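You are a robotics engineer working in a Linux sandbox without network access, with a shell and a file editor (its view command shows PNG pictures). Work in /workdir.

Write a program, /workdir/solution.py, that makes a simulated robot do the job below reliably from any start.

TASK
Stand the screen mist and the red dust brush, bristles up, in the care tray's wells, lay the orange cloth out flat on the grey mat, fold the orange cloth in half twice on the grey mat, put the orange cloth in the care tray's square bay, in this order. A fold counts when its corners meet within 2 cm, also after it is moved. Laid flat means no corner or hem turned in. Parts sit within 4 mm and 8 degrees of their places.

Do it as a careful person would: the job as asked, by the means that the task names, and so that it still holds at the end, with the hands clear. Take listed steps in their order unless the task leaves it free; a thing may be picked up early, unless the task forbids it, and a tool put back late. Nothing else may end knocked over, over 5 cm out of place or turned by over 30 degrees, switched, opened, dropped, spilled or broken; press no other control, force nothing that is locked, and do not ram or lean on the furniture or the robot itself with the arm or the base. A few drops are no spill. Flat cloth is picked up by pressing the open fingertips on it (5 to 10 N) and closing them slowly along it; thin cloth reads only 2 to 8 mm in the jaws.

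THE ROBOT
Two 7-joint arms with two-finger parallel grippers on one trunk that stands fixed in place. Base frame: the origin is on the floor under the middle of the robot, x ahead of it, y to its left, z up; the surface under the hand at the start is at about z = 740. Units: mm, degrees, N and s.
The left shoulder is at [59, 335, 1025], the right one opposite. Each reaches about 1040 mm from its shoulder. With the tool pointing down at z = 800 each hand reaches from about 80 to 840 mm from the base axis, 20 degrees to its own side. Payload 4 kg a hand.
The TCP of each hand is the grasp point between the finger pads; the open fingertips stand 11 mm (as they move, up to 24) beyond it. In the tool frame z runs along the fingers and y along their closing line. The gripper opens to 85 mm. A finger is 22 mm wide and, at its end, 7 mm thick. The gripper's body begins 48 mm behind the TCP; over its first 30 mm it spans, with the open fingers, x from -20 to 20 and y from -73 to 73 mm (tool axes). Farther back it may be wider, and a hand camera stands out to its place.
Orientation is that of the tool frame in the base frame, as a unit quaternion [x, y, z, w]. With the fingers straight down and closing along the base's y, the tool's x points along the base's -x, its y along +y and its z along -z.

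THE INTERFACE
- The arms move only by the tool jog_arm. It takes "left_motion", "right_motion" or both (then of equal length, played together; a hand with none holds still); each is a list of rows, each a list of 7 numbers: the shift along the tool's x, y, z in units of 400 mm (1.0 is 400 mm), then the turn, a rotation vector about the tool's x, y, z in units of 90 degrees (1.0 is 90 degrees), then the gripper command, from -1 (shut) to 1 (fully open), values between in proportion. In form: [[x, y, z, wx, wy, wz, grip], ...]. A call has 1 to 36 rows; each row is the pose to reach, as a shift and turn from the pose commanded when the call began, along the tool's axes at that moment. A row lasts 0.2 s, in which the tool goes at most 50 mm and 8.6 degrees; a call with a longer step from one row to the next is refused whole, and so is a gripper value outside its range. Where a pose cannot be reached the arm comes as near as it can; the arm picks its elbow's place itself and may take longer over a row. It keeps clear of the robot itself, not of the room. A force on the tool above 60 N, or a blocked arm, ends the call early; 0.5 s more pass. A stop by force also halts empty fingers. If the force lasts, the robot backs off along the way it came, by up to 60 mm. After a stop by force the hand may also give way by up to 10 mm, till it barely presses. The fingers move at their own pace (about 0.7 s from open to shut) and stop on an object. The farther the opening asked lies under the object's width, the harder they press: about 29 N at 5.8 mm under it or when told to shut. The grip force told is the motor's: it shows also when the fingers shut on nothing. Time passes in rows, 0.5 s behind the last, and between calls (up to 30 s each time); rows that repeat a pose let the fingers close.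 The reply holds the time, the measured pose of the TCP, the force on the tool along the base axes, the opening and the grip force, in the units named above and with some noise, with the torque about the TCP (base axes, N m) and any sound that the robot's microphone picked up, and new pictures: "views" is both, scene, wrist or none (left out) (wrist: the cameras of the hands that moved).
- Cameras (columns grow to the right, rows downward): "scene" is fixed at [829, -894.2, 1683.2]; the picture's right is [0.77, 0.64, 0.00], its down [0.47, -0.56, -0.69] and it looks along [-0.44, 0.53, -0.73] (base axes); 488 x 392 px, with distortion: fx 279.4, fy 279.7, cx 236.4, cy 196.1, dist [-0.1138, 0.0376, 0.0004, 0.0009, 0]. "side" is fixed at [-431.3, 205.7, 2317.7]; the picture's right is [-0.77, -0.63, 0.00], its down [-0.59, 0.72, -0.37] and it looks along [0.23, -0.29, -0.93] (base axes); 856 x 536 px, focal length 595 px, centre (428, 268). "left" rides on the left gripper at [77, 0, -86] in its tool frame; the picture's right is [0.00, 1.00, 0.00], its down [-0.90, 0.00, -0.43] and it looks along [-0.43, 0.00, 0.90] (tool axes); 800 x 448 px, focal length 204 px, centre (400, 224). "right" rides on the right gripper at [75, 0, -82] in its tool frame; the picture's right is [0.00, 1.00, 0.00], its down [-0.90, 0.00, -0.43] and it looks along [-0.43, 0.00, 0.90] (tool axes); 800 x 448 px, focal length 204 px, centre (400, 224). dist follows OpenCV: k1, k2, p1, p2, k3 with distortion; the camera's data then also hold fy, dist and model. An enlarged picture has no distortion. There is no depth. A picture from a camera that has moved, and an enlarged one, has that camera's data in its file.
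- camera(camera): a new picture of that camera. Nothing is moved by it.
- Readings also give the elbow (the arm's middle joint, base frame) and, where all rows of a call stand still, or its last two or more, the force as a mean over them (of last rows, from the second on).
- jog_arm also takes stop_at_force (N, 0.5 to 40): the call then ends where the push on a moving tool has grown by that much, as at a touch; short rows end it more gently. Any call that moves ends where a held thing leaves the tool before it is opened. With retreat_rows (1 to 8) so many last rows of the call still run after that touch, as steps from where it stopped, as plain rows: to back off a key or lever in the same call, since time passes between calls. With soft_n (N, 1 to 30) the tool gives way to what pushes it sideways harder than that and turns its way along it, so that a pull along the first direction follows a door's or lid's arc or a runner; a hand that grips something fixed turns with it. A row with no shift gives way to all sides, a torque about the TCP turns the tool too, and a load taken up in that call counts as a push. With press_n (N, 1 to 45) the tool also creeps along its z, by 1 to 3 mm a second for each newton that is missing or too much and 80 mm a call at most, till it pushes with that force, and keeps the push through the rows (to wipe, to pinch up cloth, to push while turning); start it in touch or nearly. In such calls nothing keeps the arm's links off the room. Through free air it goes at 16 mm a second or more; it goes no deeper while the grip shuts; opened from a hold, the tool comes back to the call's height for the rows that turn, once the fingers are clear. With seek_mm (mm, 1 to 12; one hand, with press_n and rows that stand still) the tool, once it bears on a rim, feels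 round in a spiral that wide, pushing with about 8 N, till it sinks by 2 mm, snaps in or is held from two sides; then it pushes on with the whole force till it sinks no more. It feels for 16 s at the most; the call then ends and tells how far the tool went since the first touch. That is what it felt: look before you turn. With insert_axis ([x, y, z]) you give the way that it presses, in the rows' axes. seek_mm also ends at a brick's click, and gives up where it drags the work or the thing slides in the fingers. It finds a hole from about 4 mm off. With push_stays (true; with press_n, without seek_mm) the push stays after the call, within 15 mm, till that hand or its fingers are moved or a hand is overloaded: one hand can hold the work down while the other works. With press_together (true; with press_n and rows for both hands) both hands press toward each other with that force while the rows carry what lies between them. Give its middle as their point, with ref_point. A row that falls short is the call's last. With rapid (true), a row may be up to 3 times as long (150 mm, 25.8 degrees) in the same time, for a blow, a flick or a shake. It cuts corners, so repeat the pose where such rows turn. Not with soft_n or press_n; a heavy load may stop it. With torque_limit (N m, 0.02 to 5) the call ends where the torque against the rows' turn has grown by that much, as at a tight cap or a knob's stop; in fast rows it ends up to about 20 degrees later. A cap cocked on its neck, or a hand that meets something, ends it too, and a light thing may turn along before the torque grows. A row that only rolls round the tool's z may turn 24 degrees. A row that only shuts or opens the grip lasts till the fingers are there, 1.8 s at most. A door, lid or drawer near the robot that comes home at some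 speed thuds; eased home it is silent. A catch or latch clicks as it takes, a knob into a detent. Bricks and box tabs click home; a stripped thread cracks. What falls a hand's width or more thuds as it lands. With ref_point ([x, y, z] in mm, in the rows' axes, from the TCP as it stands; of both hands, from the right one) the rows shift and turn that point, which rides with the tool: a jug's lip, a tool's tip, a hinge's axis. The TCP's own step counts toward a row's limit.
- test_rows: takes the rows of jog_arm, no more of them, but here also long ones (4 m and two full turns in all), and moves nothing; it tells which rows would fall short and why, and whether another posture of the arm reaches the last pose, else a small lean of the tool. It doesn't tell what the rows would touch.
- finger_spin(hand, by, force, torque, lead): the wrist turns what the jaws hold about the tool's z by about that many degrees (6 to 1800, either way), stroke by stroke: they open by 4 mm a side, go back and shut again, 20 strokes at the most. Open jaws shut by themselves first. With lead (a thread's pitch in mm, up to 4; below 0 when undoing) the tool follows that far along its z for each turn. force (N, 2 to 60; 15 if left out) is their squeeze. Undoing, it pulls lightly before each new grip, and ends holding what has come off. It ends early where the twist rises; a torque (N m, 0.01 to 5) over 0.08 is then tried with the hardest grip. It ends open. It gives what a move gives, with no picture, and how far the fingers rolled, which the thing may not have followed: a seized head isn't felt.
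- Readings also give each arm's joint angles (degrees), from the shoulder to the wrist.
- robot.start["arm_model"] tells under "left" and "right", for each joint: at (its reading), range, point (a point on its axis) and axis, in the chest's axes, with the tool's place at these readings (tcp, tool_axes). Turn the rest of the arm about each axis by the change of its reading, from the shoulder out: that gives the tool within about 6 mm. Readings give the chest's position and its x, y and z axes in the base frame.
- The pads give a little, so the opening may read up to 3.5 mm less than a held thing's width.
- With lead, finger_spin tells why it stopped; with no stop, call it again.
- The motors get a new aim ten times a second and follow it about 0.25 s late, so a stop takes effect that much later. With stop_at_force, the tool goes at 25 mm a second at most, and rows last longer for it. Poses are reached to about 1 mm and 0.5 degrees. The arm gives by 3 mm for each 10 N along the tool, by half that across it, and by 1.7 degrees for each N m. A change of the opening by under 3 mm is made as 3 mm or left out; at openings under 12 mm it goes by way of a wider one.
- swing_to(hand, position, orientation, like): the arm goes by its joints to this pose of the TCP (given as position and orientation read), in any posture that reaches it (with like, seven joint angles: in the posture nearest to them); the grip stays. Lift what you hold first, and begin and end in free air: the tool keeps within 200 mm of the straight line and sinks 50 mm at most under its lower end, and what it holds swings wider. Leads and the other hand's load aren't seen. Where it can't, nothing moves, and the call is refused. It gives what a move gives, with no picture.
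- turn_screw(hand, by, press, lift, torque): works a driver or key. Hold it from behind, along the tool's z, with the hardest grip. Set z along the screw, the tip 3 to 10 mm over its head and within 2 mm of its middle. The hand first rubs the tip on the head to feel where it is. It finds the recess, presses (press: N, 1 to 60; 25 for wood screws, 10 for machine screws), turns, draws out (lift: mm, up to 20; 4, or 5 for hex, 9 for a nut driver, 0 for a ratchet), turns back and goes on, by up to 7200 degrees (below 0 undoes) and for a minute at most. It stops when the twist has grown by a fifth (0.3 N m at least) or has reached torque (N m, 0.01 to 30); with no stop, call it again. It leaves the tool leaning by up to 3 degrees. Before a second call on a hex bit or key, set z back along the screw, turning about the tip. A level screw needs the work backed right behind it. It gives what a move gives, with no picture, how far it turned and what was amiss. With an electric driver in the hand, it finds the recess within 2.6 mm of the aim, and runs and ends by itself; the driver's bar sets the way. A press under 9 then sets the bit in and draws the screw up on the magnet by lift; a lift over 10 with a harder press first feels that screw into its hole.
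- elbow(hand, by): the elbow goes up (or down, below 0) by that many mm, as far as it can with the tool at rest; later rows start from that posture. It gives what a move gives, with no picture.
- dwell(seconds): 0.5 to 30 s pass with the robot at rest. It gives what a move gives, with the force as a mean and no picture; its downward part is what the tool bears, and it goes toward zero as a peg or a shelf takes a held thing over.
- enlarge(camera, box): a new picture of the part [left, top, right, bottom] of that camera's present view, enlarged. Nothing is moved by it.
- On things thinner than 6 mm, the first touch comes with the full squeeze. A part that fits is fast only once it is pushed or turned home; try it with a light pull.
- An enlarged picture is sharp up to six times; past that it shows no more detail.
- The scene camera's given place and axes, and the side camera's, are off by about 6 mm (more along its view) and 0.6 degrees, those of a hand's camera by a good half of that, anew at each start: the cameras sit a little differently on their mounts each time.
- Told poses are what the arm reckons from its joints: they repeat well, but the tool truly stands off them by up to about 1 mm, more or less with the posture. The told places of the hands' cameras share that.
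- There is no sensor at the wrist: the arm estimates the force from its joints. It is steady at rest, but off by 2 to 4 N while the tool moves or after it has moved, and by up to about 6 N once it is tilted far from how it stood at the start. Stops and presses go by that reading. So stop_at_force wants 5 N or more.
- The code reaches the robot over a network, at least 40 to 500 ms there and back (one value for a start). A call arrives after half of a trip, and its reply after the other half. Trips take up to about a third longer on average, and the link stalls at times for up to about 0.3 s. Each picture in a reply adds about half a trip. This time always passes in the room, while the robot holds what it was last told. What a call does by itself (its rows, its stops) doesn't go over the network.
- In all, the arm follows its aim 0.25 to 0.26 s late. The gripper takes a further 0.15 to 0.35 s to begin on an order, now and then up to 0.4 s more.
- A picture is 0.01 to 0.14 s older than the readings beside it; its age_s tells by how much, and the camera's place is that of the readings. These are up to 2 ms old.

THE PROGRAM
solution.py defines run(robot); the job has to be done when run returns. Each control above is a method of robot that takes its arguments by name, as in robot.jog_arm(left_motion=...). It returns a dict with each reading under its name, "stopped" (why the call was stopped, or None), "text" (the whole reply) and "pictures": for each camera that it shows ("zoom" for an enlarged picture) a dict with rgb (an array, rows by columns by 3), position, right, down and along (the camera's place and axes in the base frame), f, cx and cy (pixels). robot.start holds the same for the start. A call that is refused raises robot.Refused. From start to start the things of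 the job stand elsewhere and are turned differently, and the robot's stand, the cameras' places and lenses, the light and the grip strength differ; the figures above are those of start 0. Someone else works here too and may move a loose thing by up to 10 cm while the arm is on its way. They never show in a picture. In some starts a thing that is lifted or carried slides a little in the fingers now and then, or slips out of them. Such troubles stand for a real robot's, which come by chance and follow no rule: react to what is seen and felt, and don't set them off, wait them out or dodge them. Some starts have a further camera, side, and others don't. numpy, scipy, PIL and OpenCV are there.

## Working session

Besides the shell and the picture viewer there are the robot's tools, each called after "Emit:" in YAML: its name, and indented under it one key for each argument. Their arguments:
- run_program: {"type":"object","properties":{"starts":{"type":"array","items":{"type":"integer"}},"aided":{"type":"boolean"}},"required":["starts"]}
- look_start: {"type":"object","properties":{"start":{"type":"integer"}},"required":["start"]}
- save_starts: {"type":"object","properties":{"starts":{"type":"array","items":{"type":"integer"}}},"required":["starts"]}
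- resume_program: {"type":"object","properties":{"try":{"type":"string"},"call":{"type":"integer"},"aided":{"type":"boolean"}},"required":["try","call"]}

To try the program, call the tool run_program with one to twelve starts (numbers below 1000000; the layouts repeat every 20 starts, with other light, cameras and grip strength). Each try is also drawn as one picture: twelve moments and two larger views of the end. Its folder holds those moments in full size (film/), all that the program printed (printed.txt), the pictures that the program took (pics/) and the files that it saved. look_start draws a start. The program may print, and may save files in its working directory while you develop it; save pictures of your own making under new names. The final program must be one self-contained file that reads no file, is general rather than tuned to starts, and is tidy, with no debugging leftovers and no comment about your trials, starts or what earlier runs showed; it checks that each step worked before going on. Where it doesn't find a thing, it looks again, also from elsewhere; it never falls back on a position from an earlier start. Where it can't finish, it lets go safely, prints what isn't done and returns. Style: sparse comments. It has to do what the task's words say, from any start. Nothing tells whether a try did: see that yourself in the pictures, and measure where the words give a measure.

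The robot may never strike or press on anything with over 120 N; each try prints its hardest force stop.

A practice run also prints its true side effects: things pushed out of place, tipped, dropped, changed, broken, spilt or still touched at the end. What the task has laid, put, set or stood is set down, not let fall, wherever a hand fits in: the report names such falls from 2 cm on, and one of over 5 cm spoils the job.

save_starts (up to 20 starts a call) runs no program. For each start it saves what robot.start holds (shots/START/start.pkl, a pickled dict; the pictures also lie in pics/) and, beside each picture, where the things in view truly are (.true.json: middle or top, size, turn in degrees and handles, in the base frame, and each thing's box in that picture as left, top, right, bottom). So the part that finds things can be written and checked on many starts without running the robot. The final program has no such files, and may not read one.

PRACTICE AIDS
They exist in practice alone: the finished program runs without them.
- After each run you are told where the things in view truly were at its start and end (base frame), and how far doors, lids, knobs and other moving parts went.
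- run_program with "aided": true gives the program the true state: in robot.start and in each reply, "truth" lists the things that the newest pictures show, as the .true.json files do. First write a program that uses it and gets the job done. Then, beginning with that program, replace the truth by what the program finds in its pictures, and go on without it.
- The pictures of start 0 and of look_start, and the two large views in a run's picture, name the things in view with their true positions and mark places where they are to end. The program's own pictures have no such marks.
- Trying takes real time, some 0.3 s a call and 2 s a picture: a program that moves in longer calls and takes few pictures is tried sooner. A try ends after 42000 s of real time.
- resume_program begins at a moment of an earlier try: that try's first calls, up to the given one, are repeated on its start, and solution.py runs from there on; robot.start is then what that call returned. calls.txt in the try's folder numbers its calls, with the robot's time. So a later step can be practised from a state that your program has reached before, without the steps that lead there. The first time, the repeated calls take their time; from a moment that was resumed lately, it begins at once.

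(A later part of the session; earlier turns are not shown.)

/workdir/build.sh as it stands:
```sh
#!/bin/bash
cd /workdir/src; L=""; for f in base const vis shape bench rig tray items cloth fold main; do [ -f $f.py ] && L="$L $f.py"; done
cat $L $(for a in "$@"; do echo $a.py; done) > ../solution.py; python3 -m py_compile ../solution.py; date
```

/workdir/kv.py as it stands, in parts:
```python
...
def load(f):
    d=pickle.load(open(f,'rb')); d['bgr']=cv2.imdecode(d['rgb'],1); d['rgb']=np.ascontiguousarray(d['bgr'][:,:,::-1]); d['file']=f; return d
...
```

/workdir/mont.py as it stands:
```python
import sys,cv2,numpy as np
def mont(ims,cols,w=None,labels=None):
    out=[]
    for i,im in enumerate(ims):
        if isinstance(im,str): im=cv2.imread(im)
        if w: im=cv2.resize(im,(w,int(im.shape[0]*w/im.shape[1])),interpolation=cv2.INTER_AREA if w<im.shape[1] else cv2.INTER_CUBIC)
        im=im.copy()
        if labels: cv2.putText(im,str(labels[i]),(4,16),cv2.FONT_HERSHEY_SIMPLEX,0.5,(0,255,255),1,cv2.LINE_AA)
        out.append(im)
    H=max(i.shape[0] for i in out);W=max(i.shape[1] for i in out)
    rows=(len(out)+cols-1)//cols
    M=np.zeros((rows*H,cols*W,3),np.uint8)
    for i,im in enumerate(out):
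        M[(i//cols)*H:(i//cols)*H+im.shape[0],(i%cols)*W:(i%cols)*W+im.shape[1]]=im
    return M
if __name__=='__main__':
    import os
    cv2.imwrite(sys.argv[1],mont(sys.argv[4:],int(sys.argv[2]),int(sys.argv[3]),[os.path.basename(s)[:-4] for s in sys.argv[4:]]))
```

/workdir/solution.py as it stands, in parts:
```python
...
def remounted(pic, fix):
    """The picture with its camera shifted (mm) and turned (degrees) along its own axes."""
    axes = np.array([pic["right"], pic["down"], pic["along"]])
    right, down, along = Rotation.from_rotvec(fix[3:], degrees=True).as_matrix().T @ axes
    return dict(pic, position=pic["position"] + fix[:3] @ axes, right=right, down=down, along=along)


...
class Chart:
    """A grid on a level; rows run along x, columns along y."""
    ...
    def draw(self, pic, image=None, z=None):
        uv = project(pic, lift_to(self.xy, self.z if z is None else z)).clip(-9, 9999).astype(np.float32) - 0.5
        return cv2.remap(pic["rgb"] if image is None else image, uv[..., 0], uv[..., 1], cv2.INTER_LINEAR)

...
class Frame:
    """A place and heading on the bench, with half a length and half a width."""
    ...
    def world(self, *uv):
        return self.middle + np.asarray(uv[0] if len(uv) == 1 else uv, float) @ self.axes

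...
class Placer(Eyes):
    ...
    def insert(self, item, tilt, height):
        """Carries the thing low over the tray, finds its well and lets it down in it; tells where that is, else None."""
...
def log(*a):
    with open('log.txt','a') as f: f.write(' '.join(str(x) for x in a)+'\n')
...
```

Emit:
run_program:
  starts: [200,201,203,204,205,208,210,212,213,214,215,219]
  aided: false

```text
start 200: the program ran to its end; ended at 807 s after 372 calls; force stops 0; side effects: none; picture: runs/091_start200/film.png
truly, at the start (base frame, mm): screen mist middle [516.0, 294.0, 785.0], turned -87.0 degrees; red dust brush middle [508.0, 224.0, 768.0], turned 44.0 degrees; orange cloth middle [555.0, -303.0, 762.0], its own corners [[553.0, -313.0, 741.0], [534.0, -404.0, 741.0], [555.0, -283.0, 808.0], [616.0, -231.0, 741.0]], 27% lying open; grey mat top [668.0, -45.0, 740.0], turned -90.0 degrees; care tray's square bay top [657.0, 265.0, 744.0], turned -90.0 degrees; care tray middle [688.0, 265.0, 755.0], turned -90.0 degrees; white charging lead middle [767.0, -410.0, 742.0]
truly, at the end (base frame, mm): screen mist middle [783.0, 327.0, 789.0], turned -111.0 degrees; red dust brush middle [783.0, 212.0, 772.0], turned 43.0 degrees; orange cloth middle [655.0, 252.0, 747.0], its own corners [[606.0, 175.0, 762.0], [600.0, 173.0, 754.0], [606.0, 173.0, 763.0], [612.0, 173.0, 764.0]], 28% lying open; grey mat top [668.0, -45.0, 740.0], turned -90.0 degrees; care tray's square bay top [654.0, 270.0, 744.0], turned -90.0 degrees; care tray middle [685.0, 270.0, 755.0], turned -90.0 degrees

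start 201: the program ran to its end; ended at 1025 s after 491 calls; force stops 0; side effects: none; picture: runs/091_start201/film.png
truly, at the start (base frame, mm): screen mist middle [346.0, 287.0, 785.0], turned -65.0 degrees; red dust brush middle [365.0, 223.0, 768.0], turned 102.0 degrees; orange cloth middle [401.0, -263.0, 764.0], its own corners [[405.0, -269.0, 740.0], [388.0, -363.0, 741.0], [408.0, -234.0, 778.0], [436.0, -170.0, 741.0]], 23% lying open; grey mat top [518.0, 5.0, 740.0], turned -90.0 degrees; care tray's square bay top [507.0, 315.0, 744.0], turned -90.0 degrees; care tray middle [538.0, 315.0, 755.0], turned -90.0 degrees; white charging lead middle [617.0, -360.0, 742.0]
truly, at the end (base frame, mm): screen mist middle [637.0, 374.0, 789.0], turned -65.0 degrees; red dust brush middle [637.0, 258.0, 772.0], turned 102.0 degrees; orange cloth middle [514.0, 6.0, 742.0], its own corners [[362.0, -62.0, 741.0], [661.0, -60.0, 741.0], [666.0, -60.0, 741.0], [368.0, -63.0, 741.0]], 52% lying open; grey mat top [518.0, 5.0, 740.0], turned -90.0 degrees; care tray's square bay top [507.0, 316.0, 744.0], turned -90.0 degrees; care tray middle [538.0, 316.0, 755.0], turned -90.0 degrees; white charging lead middle [617.0, -360.0, 742.0]; small flat plug middle [716.0, -334.0, 744.0], turned -90.0 degrees; black charging lead middle [618.0, -484.0, 742.0]; wide plug middle [717.0, -386.0, 744.0], turned -90.0 degrees

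start 203: the program ran to its end; ended at 455 s after 233 calls; force stops 0; side effects: none; picture: runs/091_start203/film.png
truly, at the start (base frame, mm): screen mist middle [472.0, 238.0, 785.0], turned -90.0 degrees; red dust brush middle [448.0, 188.0, 768.0], turned 5.0 degrees; orange cloth middle [508.0, -368.0, 767.0], its own corners [[520.0, -378.0, 741.0], [492.0, -467.0, 741.0], [503.0, -344.0, 788.0], [572.0, -273.0, 741.0]], 22% lying open; grey mat top [618.0, -95.0, 740.0], turned -90.0 degrees; care tray's square bay top [607.0, 215.0, 744.0], turned -90.0 degrees; care tray middle [638.0, 215.0, 755.0], turned -90.0 degrees
truly, at the end (base frame, mm): screen mist middle [737.0, 273.0, 789.0], turned -101.0 degrees; red dust brush middle [737.0, 157.0, 772.0], turned 5.0 degrees; orange cloth middle [600.0, 217.0, 747.0], its own corners [[533.0, 145.0, 747.0], [532.0, 143.0, 746.0], [534.0, 148.0, 745.0], [535.0, 149.0, 748.0]], 26% lying open; grey mat top [618.0, -95.0, 740.0], turned -90.0 degrees; care tray's square bay top [607.0, 215.0, 744.0], turned -90.0 degrees; care tray middle [638.0, 215.0, 755.0], turned -90.0 degrees

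start 204: the program ran to its end; ended at 1024 s after 457 calls; force stops 1, the hardest at 66 N; side effects: none; picture: runs/091_start204/film.png
truly, at the start (base frame, mm): screen mist middle [401.0, 405.0, 785.0], turned -83.0 degrees; red dust brush middle [393.0, 336.0, 768.0], turned 152.0 degrees; orange cloth middle [470.0, -209.0, 763.0], its own corners [[468.0, -224.0, 742.0], [460.0, -310.0, 741.0], [470.0, -178.0, 783.0], [483.0, -108.0, 741.0]], 22% lying open; grey mat top [568.0, 55.0, 740.0], turned -90.0 degrees; care tray's square bay top [557.0, 365.0, 744.0], turned -90.0 degrees; care tray middle [588.0, 365.0, 755.0], turned -90.0 degrees; white charging lead middle [667.0, -310.0, 742.0]; small flat plug middle [766.0, -284.0, 744.0], turned -90.0 degrees; wide plug middle [767.0, -336.0, 744.0], turned -90.0 degrees; black charging lead middle [667.0, -434.0, 742.0]
truly, at the end (base frame, mm): screen mist middle [686.0, 422.0, 789.0], turned -82.0 degrees; red dust brush middle [686.0, 306.0, 772.0], turned 148.0 degrees; orange cloth middle [626.0, 64.0, 747.0], its own corners [[580.0, -95.0, 741.0], [606.0, -68.0, 741.0], [570.0, 206.0, 741.0], [565.0, 188.0, 741.0]], 46% lying open; grey mat top [568.0, 55.0, 740.0], turned -90.0 degrees; care tray's square bay top [557.0, 365.0, 744.0], turned -90.0 degrees; care tray middle [588.0, 365.0, 755.0], turned -90.0 degrees; white charging lead middle [667.0, -310.0, 742.0]; black charging lead middle [667.0, -434.0, 742.0]; small flat plug middle [766.0, -284.0, 744.0], turned -90.0 degrees

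start 205: the program ran to its end; ended at 806 s after 403 calls; force stops 0; side effects: none; picture: runs/091_start205/film.png
truly, at the start (base frame, mm): screen mist middle [437.0, 275.0, 785.0], turned -89.0 degrees; red dust brush middle [459.0, 194.0, 768.0], turned -158.0 degrees; orange cloth middle [517.0, -360.0, 763.0], its own corners [[518.0, -371.0, 740.0], [524.0, -463.0, 741.0], [520.0, -332.0, 779.0], [542.0, -256.0, 741.0]], 23% lying open; grey mat top [618.0, -45.0, 740.0], turned -90.0 degrees; care tray's square bay top [607.0, 265.0, 744.0], turned -90.0 degrees; care tray middle [638.0, 265.0, 755.0], turned -90.0 degrees
truly, at the end (base frame, mm): screen mist middle [736.0, 322.0, 789.0], turned -89.0 degrees; red dust brush middle [737.0, 207.0, 772.0], turned -158.0 degrees; orange cloth middle [598.0, 259.0, 747.0], its own corners [[539.0, 186.0, 745.0], [535.0, 191.0, 755.0], [532.0, 187.0, 751.0], [532.0, 183.0, 751.0]], 26% lying open; grey mat top [618.0, -45.0, 740.0], turned -90.0 degrees; care tray's square bay top [607.0, 265.0, 744.0], turned -90.0 degrees; care tray middle [638.0, 265.0, 755.0], turned -90.0 degrees; white charging lead middle [717.0, -410.0, 742.0]

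start 208: the program ran to its end; ended at 426 s after 236 calls; force stops 1, the hardest at 69 N; side effects: none; picture: runs/091_start208/film.png
truly, at the start (base frame, mm): screen mist middle [463.0, 374.0, 785.0], turned 45.0 degrees; red dust brush middle [436.0, 273.0, 768.0], turned -87.0 degrees; orange cloth middle [511.0, -223.0, 764.0], its own corners [[523.0, -224.0, 741.0], [524.0, -322.0, 741.0], [491.0, -205.0, 803.0], [552.0, -113.0, 745.0]], 24% lying open; grey mat top [618.0, 55.0, 740.0], turned -90.0 degrees; care tray's square bay top [607.0, 365.0, 744.0], turned -90.0 degrees; care tray middle [638.0, 365.0, 755.0], turned -90.0 degrees; white charging lead middle [717.0, -310.0, 742.0]; small flat plug middle [816.0, -284.0, 744.0], turned -90.0 degrees
truly, at the end (base frame, mm): screen mist middle [736.0, 423.0, 789.0], turned 46.0 degrees; red dust brush middle [737.0, 307.0, 772.0], turned -87.0 degrees; orange cloth middle [589.0, 359.0, 747.0], its own corners [[523.0, 282.0, 747.0], [523.0, 291.0, 748.0], [525.0, 287.0, 745.0], [527.0, 281.0, 745.0]], 26% lying open; grey mat top [618.0, 55.0, 740.0], turned -90.0 degrees; care tray's square bay top [607.0, 365.0, 744.0], turned -90.0 degrees; care tray middle [638.0, 365.0, 755.0], turned -90.0 degrees; white charging lead middle [717.0, -310.0, 742.0]; black charging lead middle [717.0, -434.0, 742.0]

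start 210: the program ran to its end; ended at 800 s after 388 calls; force stops 0; side effects: none; picture: runs/091_start210/film.png
truly, at the start (base frame, mm): screen mist middle [450.0, 443.0, 785.0], turned -98.0 degrees; red dust brush middle [473.0, 342.0, 768.0], turned -94.0 degrees; orange cloth middle [500.0, -145.0, 760.0], its own corners [[501.0, -141.0, 741.0], [475.0, -230.0, 741.0], [453.0, -176.0, 778.0], [569.0, -111.0, 743.0]], 24% lying open; grey mat top [618.0, 105.0, 740.0], turned -90.0 degrees; care tray's square bay top [607.0, 415.0, 744.0], turned -90.0 degrees; care tray middle [638.0, 415.0, 755.0], turned -90.0 degrees
truly, at the end (base frame, mm): screen mist middle [737.0, 475.0, 789.0], turned -100.0 degrees; red dust brush middle [736.0, 358.0, 772.0], turned -94.0 degrees; orange cloth middle [612.0, 412.0, 747.0], its own corners [[554.0, 336.0, 745.0], [552.0, 336.0, 749.0], [553.0, 331.0, 749.0], [560.0, 330.0, 746.0]], 27% lying open; grey mat top [618.0, 105.0, 740.0], turned -90.0 degrees; care tray's square bay top [607.0, 416.0, 744.0], turned -90.0 degrees; care tray middle [638.0, 416.0, 755.0], turned -90.0 degrees; white charging lead middle [717.0, -260.0, 742.0]; black charging lead middle [717.0, -384.0, 742.0]

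start 212: the program ran to its end; ended at 1021 s after 534 calls; force stops 0; side effects: none; picture: runs/091_start212/film.png
truly, at the start (base frame, mm): screen mist middle [416.0, 326.0, 785.0], turned -89.0 degrees; red dust brush middle [416.0, 279.0, 768.0], turned -179.0 degrees; orange cloth middle [482.0, -245.0, 763.0], its own corners [[487.0, -262.0, 741.0], [497.0, -355.0, 741.0], [460.0, -214.0, 783.0], [496.0, -135.0, 741.0]], 23% lying open; grey mat top [568.0, 5.0, 740.0], turned -90.0 degrees; care tray's square bay top [557.0, 315.0, 744.0], turned -90.0 degrees; care tray middle [588.0, 315.0, 755.0], turned -90.0 degrees
truly, at the end (base frame, mm): screen mist middle [680.0, 366.0, 789.0], turned -91.0 degrees; red dust brush middle [674.0, 250.0, 772.0], turned -157.0 degrees; orange cloth middle [641.0, 8.0, 746.0], its own corners [[544.0, 126.0, 741.0], [554.0, 124.0, 741.0], [639.0, -151.0, 741.0], [633.0, -147.0, 744.0]], 33% lying open; grey mat top [568.0, 5.0, 740.0], turned -90.0 degrees; care tray's square bay top [547.0, 314.0, 744.0], turned -93.0 degrees; care tray middle [578.0, 313.0, 755.0], turned -93.0 degrees; white charging lead middle [667.0, -360.0, 742.0]; black charging lead middle [668.0, -484.0, 742.0]

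start 213: the program ran to its end; ended at 1021 s after 540 calls; force stops 0; side effects: none; picture: runs/091_start213/film.png
truly, at the start (base frame, mm): screen mist middle [396.0, 297.0, 785.0], turned -86.0 degrees; red dust brush middle [415.0, 201.0, 768.0], turned -108.0 degrees; orange cloth middle [466.0, -345.0, 765.0], its own corners [[460.0, -340.0, 740.0], [484.0, -434.0, 741.0], [490.0, -316.0, 793.0], [483.0, -217.0, 741.0]], 26% lying open; grey mat top [568.0, -45.0, 740.0], turned -90.0 degrees; care tray's square bay top [557.0, 265.0, 744.0], turned -90.0 degrees; care tray middle [588.0, 265.0, 755.0], turned -90.0 degrees; white charging lead middle [667.0, -410.0, 742.0]; small flat plug middle [766.0, -384.0, 744.0], turned -90.0 degrees; black charging lead middle [667.0, -534.0, 742.0]; wide plug middle [767.0, -436.0, 744.0], turned -90.0 degrees; round pin plug middle [770.0, -508.0, 744.0], turned -90.0 degrees
truly, at the end (base frame, mm): screen mist middle [687.0, 324.0, 789.0], turned -85.0 degrees; red dust brush middle [687.0, 208.0, 772.0], turned -108.0 degrees; orange cloth middle [477.0, -136.0, 747.0], its own corners [[547.0, -194.0, 744.0], [537.0, -205.0, 741.0], [549.0, -210.0, 741.0], [551.0, -201.0, 745.0]], 25% lying open; grey mat top [568.0, -45.0, 740.0], turned -90.0 degrees; care tray's square bay top [557.0, 265.0, 744.0], turned -90.0 degrees; care tray middle [588.0, 265.0, 755.0], turned -90.0 degrees; white charging lead middle [667.0, -410.0, 742.0]

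start 214: the program ran to its end; ended at 1028 s after 500 calls; force stops 0; side effects: none; picture: runs/091_start214/film.png
truly, at the start (base frame, mm): screen mist middle [552.0, 349.0, 785.0], turned 26.0 degrees; red dust brush middle [557.0, 263.0, 768.0], turned 119.0 degrees; orange cloth middle [627.0, -288.0, 766.0], its own corners [[625.0, -288.0, 741.0], [608.0, -380.0, 741.0], [676.0, -292.0, 782.0], [683.0, -174.0, 741.0]], 22% lying open; grey mat top [718.0, 5.0, 740.0], turned -90.0 degrees; care tray's square bay top [707.0, 315.0, 744.0], turned -90.0 degrees; care tray middle [738.0, 315.0, 755.0], turned -90.0 degrees; white charging lead middle [817.0, -360.0, 742.0]
truly, at the end (base frame, mm): screen mist middle [836.0, 372.0, 789.0], turned 26.0 degrees; red dust brush middle [836.0, 257.0, 772.0], turned 120.0 degrees; orange cloth middle [664.0, 9.0, 743.0], its own corners [[798.0, -127.0, 748.0], [775.0, 142.0, 751.0], [516.0, 150.0, 741.0], [537.0, -133.0, 742.0]], 86% lying open; grey mat top [718.0, 5.0, 740.0], turned -90.0 degrees; care tray's square bay top [707.0, 315.0, 744.0], turned -90.0 degrees; care tray middle [738.0, 315.0, 755.0], turned -90.0 degrees

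start 215: the program ran to its end; ended at 786 s after 403 calls; force stops 0; side effects: none; picture: runs/091_start215/film.png
truly, at the start (base frame, mm): screen mist middle [563.0, 328.0, 785.0], turned -83.0 degrees; red dust brush middle [538.0, 272.0, 768.0], turned 161.0 degrees; orange cloth middle [634.0, -302.0, 761.0], its own corners [[642.0, -305.0, 741.0], [629.0, -404.0, 741.0], [652.0, -307.0, 798.0], [674.0, -178.0, 744.0]], 25% lying open; grey mat top [718.0, 5.0, 740.0], turned -90.0 degrees; care tray's square bay top [707.0, 315.0, 744.0], turned -90.0 degrees; care tray middle [738.0, 315.0, 755.0], turned -90.0 degrees
truly, at the end (base frame, mm): screen mist middle [837.0, 372.0, 789.0], turned -83.0 degrees; red dust brush middle [836.0, 257.0, 772.0], turned 55.0 degrees; orange cloth middle [707.0, 309.0, 746.0], its own corners [[648.0, 230.0, 746.0], [646.0, 230.0, 745.0], [648.0, 233.0, 754.0], [650.0, 229.0, 746.0]], 27% lying open; grey mat top [718.0, 5.0, 740.0], turned -90.0 degrees; care tray's square bay top [707.0, 315.0, 744.0], turned -90.0 degrees; care tray middle [738.0, 315.0, 755.0], turned -90.0 degrees

start 219: the program ran to its end; ended at 1029 s after 479 calls; force stops 0; side effects: none; picture: runs/091_start219/film.png
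truly, at the start (base frame, mm): screen mist middle [419.0, 436.0, 785.0], turned -11.0 degrees; red dust brush middle [418.0, 357.0, 768.0], turned -87.0 degrees; orange cloth middle [439.0, -176.0, 767.0], its own corners [[459.0, -199.0, 741.0], [444.0, -273.0, 741.0], [441.0, -149.0, 787.0], [489.0, -87.0, 741.0]], 22% lying open; grey mat top [568.0, 105.0, 740.0], turned -90.0 degrees; care tray's square bay top [557.0, 415.0, 744.0], turned -90.0 degrees; white charging lead middle [667.0, -260.0, 742.0]; care tray middle [588.0, 415.0, 755.0], turned -90.0 degrees; small flat plug middle [766.0, -234.0, 744.0], turned -90.0 degrees; wide plug middle [767.0, -286.0, 744.0], turned -90.0 degrees; black charging lead middle [667.0, -384.0, 742.0]; round pin plug middle [770.0, -358.0, 744.0], turned -90.0 degrees
truly, at the end (base frame, mm): screen mist middle [687.0, 474.0, 789.0], turned -11.0 degrees; red dust brush middle [687.0, 358.0, 772.0], turned -55.0 degrees; orange cloth middle [596.0, 113.0, 744.0], its own corners [[459.0, -31.0, 741.0], [484.0, 230.0, 754.0], [681.0, 229.0, 745.0], [670.0, -20.0, 742.0]], 75% lying open; grey mat top [568.0, 105.0, 740.0], turned -90.0 degrees; care tray's square bay top [557.0, 415.0, 744.0], turned -90.0 degrees; white charging lead middle [667.0, -260.0, 742.0]; care tray middle [588.0, 415.0, 755.0], turned -90.0 degrees; black charging lead middle [667.0, -384.0, 742.0]; small flat plug middle [766.0, -234.0, 744.0], turned -90.0 degrees; wide plug middle [767.0, -286.0, 744.0], turned -90.0 degrees
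```

```bash
cd /workdir; ls -d runs/09*; grep "ALL DONE\|Stopped\|CRASH" runs/09[1-9]_*/log.txt
```

```text
runs/090_start127
runs/091_start200
runs/091_start201
runs/091_start203
runs/091_start204
runs/091_start205
runs/091_start208
runs/091_start210
runs/091_start212
runs/091_start213
runs/091_start214
runs/091_start215
runs/091_start219
runs/091_start200/log.txt:Stopped: the screen mist is not in its well. Not done: see that the screen mist still stands; see that the dust brush still stands.
runs/091_start201/log.txt:Stopped: cap. Not done: fold the cloth and put it in the bay; see that the screen mist still stands; see that the dust brush still stands.
runs/091_start203/log.txt:ALL DONE 449
runs/091_start204/log.txt:Stopped: cap. Not done: fold the cloth and put it in the bay; see that the screen mist still stands; see that the dust brush still stands.
runs/091_start205/log.txt:ALL DONE 802
runs/091_start208/log.txt:ALL DONE 422
runs/091_start210/log.txt:ALL DONE 794
runs/091_start212/log.txt:Stopped: cap. Not done: fold the cloth and put it in the bay; see that the screen mist still stands; see that the dust brush still stands.
runs/091_start213/log.txt:Stopped: cap. Not done: fold the cloth and put it in the bay; see that the screen mist still stands; see that the dust brush still stands.
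runs/091_start214/log.txt:Stopped: cap. Not done: fold the cloth and put it in the bay; see that the screen mist still stands; see that the dust brush still stands.
runs/091_start215/log.txt:ALL DONE 781
runs/091_start219/log.txt:Stopped: cap. Not done: fold the cloth and put it in the bay; see that the screen mist still stands; see that the dust brush still stands.
```

```bash
cd /workdir; python3 story.py 091 | sed 's/ pairs \[0, 0\] spread 0//g; s/\/0 / /g; s/\[\[0, 0, 0\][^]]*\][^]]*\][^]]*\]\]//g; s/LAY_AWAY/LA/g; s/\[turn_over \]//g; s/\[open_up \]//g; s/STOP[0-9]* SHORT [-0-9.]* //g; s/\.[0-9]*>/>/g' | cut -c1-1900
```

```text
200: MIST DONE STOP51 BRUSH DONE o24 r51+@64 TRAIL o32 l51+@73 <243> LA o30   o30 l51/r51+@90 <191> LA o25 r51+@102 <299> LA  o26 r51+@116 TRAIL o50 l51+@125 <310> LA o65 r51+@137 <236> LA   o67 l51/r51+@150 <277> WAY -1 o94 o94 o96 SMOOTH o98 o98 SMOOTH [spread ] l46/r46+@196 [fold_once T] o49 CHECK True [ 1.7 -0.8] 4.3 <145> [left_behind 0] [fold_again T] o25 CHECK True [7.3 2.8] 13.9 [[0, 0, 0],  [stow T] BAY True [5.8 6.3] 12.0 [5, -11] 14 out 1.1 spread 0 [[-654, GRASP [792, 342, 788] [15, 0, -14] room -0.6 girth 38 stands GRASP [791, 341, 784] [18, 0, -14] room -1.6 girth 38 stands GRASP [791, 339, 786] [12, 0, -14] room 0.3 girth 38 stands  GRASP [803, 307, 776] [-35, 0, 14] room -0.9 girth 38 stands GRASP [802, 331, 778] [0, 15, 0] room -0.7 girth 38 stands F GRASP [760, 336, 798] [-11, 0, 0] room 6.0 girth 38 stands F GRASP [789, 340, 785] [14, 0, -14] room -0.9 girth 38 stands GRASP [790, 343, 788] [17, 0, -14] room -0.3 girth 38 stands GRASP [790, 303, 779] [-80, 15, 0] room -1.4 girth 38 stands GRASP [761, 336, 799] [-10, 0, 0] room 6.9 girth 38 stands F GRASP [789, 340, 786] [10, 0, -14] room 0.7 girth 38 stands  STOP357 GRASP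 [761, 336, 800] [-12, 0, 0] room 8.0 girth 38 stands F
201: MIST DONE BRUSH DONE o21 r51+@63 TRAIL o52 l51+@72 <301> LA o54 r51+@84 <244> LA   o75 l51/r51+@97 <284> LA o83  o82 l51/r51+@114 <259> WAY -1 o91 o92 o94 SMOOTH o94 o95 SMOOTH l51/r51-@161 o84 o89 o90 SMOOTH o89 o90 SMOOTH l66/r66+@197 <287> WAY 1 o84 o94 o96 SMOOTH o97 o98 SMOOTH [spread ] l46/r46+@243 [fold_once T] o49 CHECK True [2.1 0.4] 4.6 <148> [left_behind 0] [fold_again T] o25 CHECK True [7.9 1. ] 10.3 [[0, 0, 0],  [stow T] BAY False [-2.6  9.7] 12.0 [1, -11] 10 out 5.0 spread 0 [[-5 l51+@295 o36 CHECK False [ 28.  101.1] 69.3 [[0, 0, o36 l51/r51+@309 <261> LA o50 r51+@321 <286> LA  o39 l51/r51+@334 <286> LA o22 r51+@346 <214> LA  o19 r51+@360 TRAIL o30 l51+@369 <245> LA o42 r51+@381 <256> LA   o63 l51/r51+@394 <264> WAY -1 o85 o91 o92 SMOOTH o94 o95 SMOOTH l51/r51+@439 <271> WAY 1 o86 o90 o95 SMOOTH o96 o97 SMOOTH [spread ] l46/r46+@485 [fold_once T]
203: MIST DONE BRUSH DONE o19 r51+@63 TRAIL o27 l51+@72 <219> LA o53   o55 l51/r51+@89 <277> WAY -1 o91 o93 o94 SMOOTH o96 o95 SMOOTH l51/r51+@134 <279> WAY -1 o87 o92 o94 SMOOTH o97 o97 SMOOTH [spread ] l46/r46+@180 [fold_once T] o49 CHECK True [ 0.8 -0.4] 9.8 <148> [left_behind 0] [fold_again T] o24 CHECK True [4.6 0.5] 11.7 [[0, 0, 0],  [stow T] BAY True [-2.6 -1.1] 16.1 [-1, 6] 2 out -15.0 spread 0 [[-60 ALL DONE 449
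204: MIST DONE BRUSH DONE o19 r51+@63 TRAIL o36 l51+@72 <230> LA o31   o32 l51/r51+@89 <183> LA o36 !97(the arm would meet the) r51-@98 o36 !101(the arm would meet the) r66-@102  o38 l51/r51+@112 <324> LA o36 r51+@124 <208> LA  o56 l51/r51+@137 <204> LA o51 !145(the arm would meet the) r51-@146 o52 !149(the arm would meet the) r66-@150  o53 l51/r51+@160 <243> LA o56  o56 l51/r51+@177 <278> WAY -1 o90 o92 o93 SMOOTH o96 o96 SMOOTH [spread ] l46/r46+@223 [fold_once T] o48 CHECK True [-2.4  0.2] 6.2 [fold_again F] o41 CHECK False [-37.1  -0.8] 5.6 o41 l51/r51+@257 <282> LA o68 !265(the arm would meet the) r51-@266 o68 !269(the arm would meet the) r66-@270  o67 l51/r51+@280 <277> LA o60  o61 l51/r51+@297 <275> STOP303 WAY -1 o94 o97 o97 SMOOTH o97 o98 SMOOTH l51/r51+@342 <280> WAY -1 o97 [spread ] l46/r46+@360 [fold_once T] o48 CHECK True [0.2 0.9] 5.7 <146> [left_behind 0] [fold_again T] o23 CHECK False [ 6.5 -4.2] 27.6 [[0, 0, 0 o23 r51+@401 TRAIL o30 l51+@410 <259> LA o36   o35 l51/r51+@427 <245> LA o34  o33 l51/r51+@445 <283> LA RECOVER
205: MIST DONE BRUSH DONE o21 r51+@63 TRAIL o32 l51+@72 <242> LA o37 r51+@84 <259> LA   o33 l51/r51+@97 <297> LA o52 r51+@109 <207> LA  o60 l51/r51+@122 <194> STOP129 !130(joint 4 at its end (1 ) WAY 1 o59 l51/r51+@139 <210> LA o60  o61 l51/r51+@156 <239> WAY -1 o79 o88 o93 SMOOTH o92 o94 SMOOTH l51/r51+@201 <247> WAY 1 o87 o92 o96 SMOOTH [spread ] l46/r46-@237 [fold_once F] o82 o90 o97 SMOOTH o97 o98 SMOOTH l51/r51+@273 <290> WAY 1 o91 o94 o94 SMOOTH o95 o96 SMOOTH l51/r51+@318 <278> WAY -1 o93 o96 o97 SMOOTH [spread ] l46/r46+@350 [fold_once T] o49 CHECK True [1.7 0.2] 4.7 <155> [left_behind 0] [fold_again T] o24 CHECK True [ 5.4 -3. ] 10.0 [[0, 0, 0] [stow T] BAY True [-1.2  2.8] 11.2 [-4, -3] 4 out -13.0 spread 0 [[-6 ALL DONE 802
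208: MIST DONE BRUSH DONE o21 r51+@63 TRAIL o33 l51+@72 <238> LA o59   o61 l51/r51+@89 <274> LA o82  o82 l51/r51+@106 <279> WAY -1 o87 o88 o92 SMOOTH o95 o96 SMOOTH l51/r51+@151 <271> STOP157 WAY 1 o87 o90 o95 SMOOTH [spread ] l46/r46+@183 [fold_once T] o47 CHECK True [-1.4  0.2] 5.3 <140> [left_behind 0] [fold_again T] o24 CHECK True [6.  2.9] 13.3 [[0, 0, 0],  [stow T] BAY True [-0.8  1.4] 11.9 [-14, -2] 5 out -3.3 spread 0 [[-6 ALL DONE 422
210: MIST DONE STOP51 BRUSH DONE o19 r51+@64 TRAIL o23  o25 r51+@79 TRAIL o48 l51+@88 <323> LA o57 r51+@100 <239> LA   o67 l51/r51+@113 <275> WAY -1 o85 o87 o91 SMOOTH o89 o92 SMOOTH l51/r51-@160 o78 o86 o89 SMOOTH o89 o91 SMOOTH l66/r66+@196 <277> LA o81  o83 l51/r51+@213 <280> WAY -1 o84 o88 o90 SMOOTH o88 o91 SMOOTH l51/r51+@258 <294> !266(joint 4 at its end (1 ) WAY 1 o90 o93 o93 SMOOTH o94 o94 SMOOTH l51/r51+@303 <280> WAY -1 o93 o97 o98 SMOOTH [spread ] l46/r46+@335 [fold_once T] o48 CHECK True [ 0.3 -1.3] 5.0 <150> [left_behind 0] [fold_again T] o25 CHECK True [4.5 3.2] 11.6 [[0, 0, 0],  [stow T] BAY True [-1.5  1.8] 11.5 [7, -1] 10 out -3.6 spread 0 [[-60 ALL DONE 794
212: MIST DONE GRASP [676, 247, 802] [-30, 2, 0] room 8.4 girth 23.6 stands STOP112 BRUSH DONE o19 r51+@125 TRAIL o31 l51+@134 <235> LA o57 r51+@146 <250> LA   o71 l51/r51+@159 <256> WAY -1 o85 o93 o95 SMOOTH o95 o95 SMOOTH l51/r51+@204 <286> WAY 1 o94 o94 o97 SMOOTH [spread ] l46/r46+@236 [fold_once T] o48 CHECK True [ 2.  -1.1] 16.8 <152> [left_behind 0] [fold_again T] o25 CHECK False [13.2  2.6] 25.2 [[0, 0, 0 o25 r51+@277 TRAIL o21  o19 r51+@292 TRAIL o27  o27 r51+@307 TRAIL o42 l51+@316 <301> LA o59 r51+@328 <239> LA   o66 l51/r51+@341 <278> WAY -1 o92 o93 o95 SMOOTH [spread ] l46/r46+@373 [fold_once T] o47 CHECK True [ 1.1 -1. ] 9.1 <139> [left_behind 0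] [fold_again T] o25 CHECK False [12.  2.] 20.5 [[0, 0, 0], o25 r51+@414 TRAIL o27 l51+@423 <279> LA o60   o60 l51/r51+@440 <279> WAY -1 o92 o96 o96 SMOOTH [spread ] l46/r46+@472 [fold_once T] o48 CHECK True [ 2.4 -1. ] 8.9 <144> [left_behind 0] [fold_again T] o23 CHECK False [ 7.6 -7.9] 15.2 [[0, 0, 0 o23 r51+@513 TRAIL o20 l51+@522 <215> LA RECOVER
213: MIST DONE BRUSH DONE o24 r51+@63 TRAIL o45 l51+@72 <327> LA o54 r51+@84 <245> LA   o68 l51/r51+@97 <242> WAY -1 o82 o83 o89 SMOOTH o90 o92 SMOOTH l51/r51+@142 <303> WAY 1 o91 o91 o92 SMOOTH l51/r51+@173 <289> WAY 1 o95 o95 o97 SMOOTH l51/r51-@206 o84 o85 o88 SMOOTH o88 o90 SMOOTH l66/r66+@242 !243(the arm would meet the) !244(the arm would meet the) RECOVER o69 l51/r51+@254 <287> WAY 1 o88 o89 o89 SMOOTH l51/r51+@285 <280> WAY -1 o91 o96 o98 SMOOTH [spread ] l46/r46+@317 [fold_once T] o48 CHECK True [ 2.6 -0.7] 5.5 <149> [left_behind 0] [fold_again T] o23 CHECK False [ 6.5 -6.3] 20.3 [[0, 0, 0 o23 r51+@358 TRAIL o30 l51+@367 <262> LA o43 r51+@379 <195> LA   o46 l51/r51+@392 <364> LA o35  o37 l51/r51+@410 <263> LA o45 r51+@422 <222> LA  o55 l51/r51+@435 <279> WAY -1 o92 o93 o94 SMOOTH o94 o95 SMOOTH l51/r51+@480 <282> WAY -1 o93 o97 o97 SMOOTH [spread ] l46/r46+@512 [fold_once T] o49 CHECK True [ 0.4 -0.4] 4.1 <145> [left_behind 0] [fold_again T]
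214: MIST DONE BRUSH DONE o19 r51+@63 TRAIL o39 l51+@72 <284> LA o43 r51+@84 <203> LA   o53 l51/r51-@99 o48 l66/r66+@107 <243> LA o33  o34 l51/r51+@124 <237> LA o25  o27 r51+@142 TRAIL o34 l51+@151 <302> LA o42 r51+@163 <257> LA   o26 r51+@177 TRAIL o38 l51+@186 <287> LA o42 r51+@198 <240> LA   o50 l51/r51-@213 o43 l66/r66+@221 <175> LA o46  o48 l51/r51+@238 <270> LA o74  o74 l51/r51+@255 <267> LA o79  o81 l51/r51+@272 <277> WAY -1 o90 o94 o96 SMOOTH [spread ] l46/r46+@304 [fold_once T] o49 CHECK True [6.8 7.2] 13.9 [fold_again F] o44 CHECK False [-14.2  12.3] 19.8 o44 l51/r51+@338 RECOVER o15 r51+@353 TRAIL o18  o19 r51+@368 TRAIL o29 l51+@377 <201> LA o25 r51+@389 <297> LA   o35 l51/r51+@402 <184> LA o27 r51-@416 o26 r66-@425  o32 l51/r51+@435 <268> LA o72  o75 l51/r51-@454 o70 l66/r66-@464 o64 l80/r80+@472 <247> WAY -1 o63 l51/r51+@489 <223> !497(joint 4 at its end (1 ) !498(joint 4 at its end (1 ) WAY 1
215: MIST DONE GRASP [844, 270, 792] [45, 15, -14] room 2.7 girth 23.6 stan GRASP [816, 158, 772] [57, 0, -14] room 13.6 girth 23.6 stan GRASP [600, 104, 769] [1, -25, 0] room 12.7 girth 23.6 stand !92(joint 4,6 at its end () BRUSH DONE o21 r51+@125 TRAIL o44 l51+@134 <262> LA o49 r51+@146 <227> LA   o64 l51/r51+@159 <267> LA o79  o82 l51/r51-@178 o73 l66/r66-@188 o67 l80/r80+@196 RECOVER o15 r51-@214 o17 r66+@223 TRAIL o26 l51+@232 <249> LA o28   o30 l51/r51+@249 <259> LA o30  o31 l51/r51+@266 <185> LA o24  o28 r51+@284 TRAIL o32 l51+@293 <267> LA o35 r51+@305 <210> LA   o66 l51/r51+@318 <275> WAY -1 o93 o96 o97 SMOOTH [spread ] l46/r46+@350 [fold_once T] o48 CHECK True [ 0.9 -1.3] 3.9 <148> [left_behind 0] [fold_again T] o24 CHECK True [ 5.2 -1. ] 10.2 [[0, 0, 0] [stow T] BAY True [-1.6 -0.4] 7.9 [4, -2] 9 out -8.0 spread 0 [[-706, ALL DONE 781
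219: MIST DONE GRASP [597, 335, 772] [-20, -25, 0] room -1.5 girth 23.6 sta GRASP [573, 350, 772] [-20, 0, 0] room 7.1 girth 23.6 stands GRASP [511, 205, 767] [0, -25, 0] room 11.5 girth 23.6 stand BRUSH DONE o19 r51-@121 o19 r66+@130 TRAIL o31 l51+@139 <268> LA o53 r51+@151 <252> LA   o71 l51/r51+@164 <236> WAY -1 o80 o83 o87 SMOOTH o89 o91 SMOOTH l51/r51+@209 <281> WAY 1 o93 o95 o95 SMOOTH o96 o94 SMOOTH l51/r51+@254 <279> WAY -1 o95 [spread ] l46/r46+@272 [fold_once T] o47 CHECK True [-2.8  3.3] 16.8 <146> [left_behind 0] [fold_again T] o23 CHECK False [ 4.2 -3.3] 20.9 [[0, 0, 0 o23 r51+@313 TRAIL o21  o20 r51+@328 TRAIL o37 l51+@337 <274> LA o37 r51+@349 <218> LA   o24 r51+@363 TRAIL o25  o22 r51+@378 TRAIL o32 l51+@387 <297> LA o43 r51+@399 <278> LA   o27 r51+@413 TRAIL o30 l51+@422 <239> LA o25   o27 r51-@442 o28 r66+@451 TRAIL o31 l51+@460 <292> LA o40 r51+@472 <241> LA  
```

```bash
cd /workdir && ./build.sh >/dev/null; cat > tmp/pk.py <<'E'
import sys; sys.path.insert(0,'/workdir')
from kv import *
import solution as S
from mont import mont
ims=[];labs=[]
for f in sorted(glob.glob('runs/091_start*/log.txt')):
    n=0;w=''
    for l in open(f):
        m=re.match(r'#(\d+) ',l)
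        if m: n=int(m[1])
        if 'gather<fold_again' in l: w='/'.join(re.findall(r' w([\d.]+)',l))
        m=re.match(r'OPEN (\d+).*box \[(-?\d+), (-?\d+)\]',l)
        if m: o,u,v=map(int,m.groups())
        m=re.match(r'CHECK (\w)\w+ \[(.*?)\] ([\d.]+)',l)
        if m and o<27:
            d=load(glob.glob(f[:-7]+f'k{n-1:03d}_*')[0]); pic=S.remounted(d,d['fix']); c=S.Frame(*d['mat']).world(u,v)
            ch=S.Chart(c,np.array([95.,95.]),d['z']+3,0.5); im=ch.draw(pic,d['bgr'])[::-1,::-1].copy()
            lab=cv2.cvtColor(im,cv2.COLOR_BGR2LAB); lab[...,0]=cv2.createCLAHE(3,(2,2)).apply(lab[...,0]); ims.append(cv2.cvtColor(lab,cv2.COLOR_LAB2BGR))
            labs.append(f"{f[14:17]} {m[1]} {'/'.join(m[2].split())} g{float(m[3]):.0f} w{w}")
cv2.imwrite('tmp/b.png',mont(ims,5,380,labs))
E
python3 tmp/pk.py; grep -n "SEATED\|^BAY" runs/091_start200/log.txt | cut -c1-80; ls runs/091_start200 | grep "k2[45]"; python3 kv.py 3 600 "091_start200/k24[4-9]*" "091_start200/k25[0-2]*" "091_start201/k29[0-4]_look_into*"
```

```text
38:SEATED True
64:SEATED True
320:BAY True [5.8 6.3] 12.0 [5, -11] 14 out 1.1 spread 0 [[-654, -267, -744], [-
324:SEATED False
k241_look_into_l.pkl
k244_close_up_l.pkl
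k247_overview_l.pkl
k249_close_up_l.pkl
k251_close_up_l.pkl
k257_overview_l.pkl
k259_close_up_l.pkl
```

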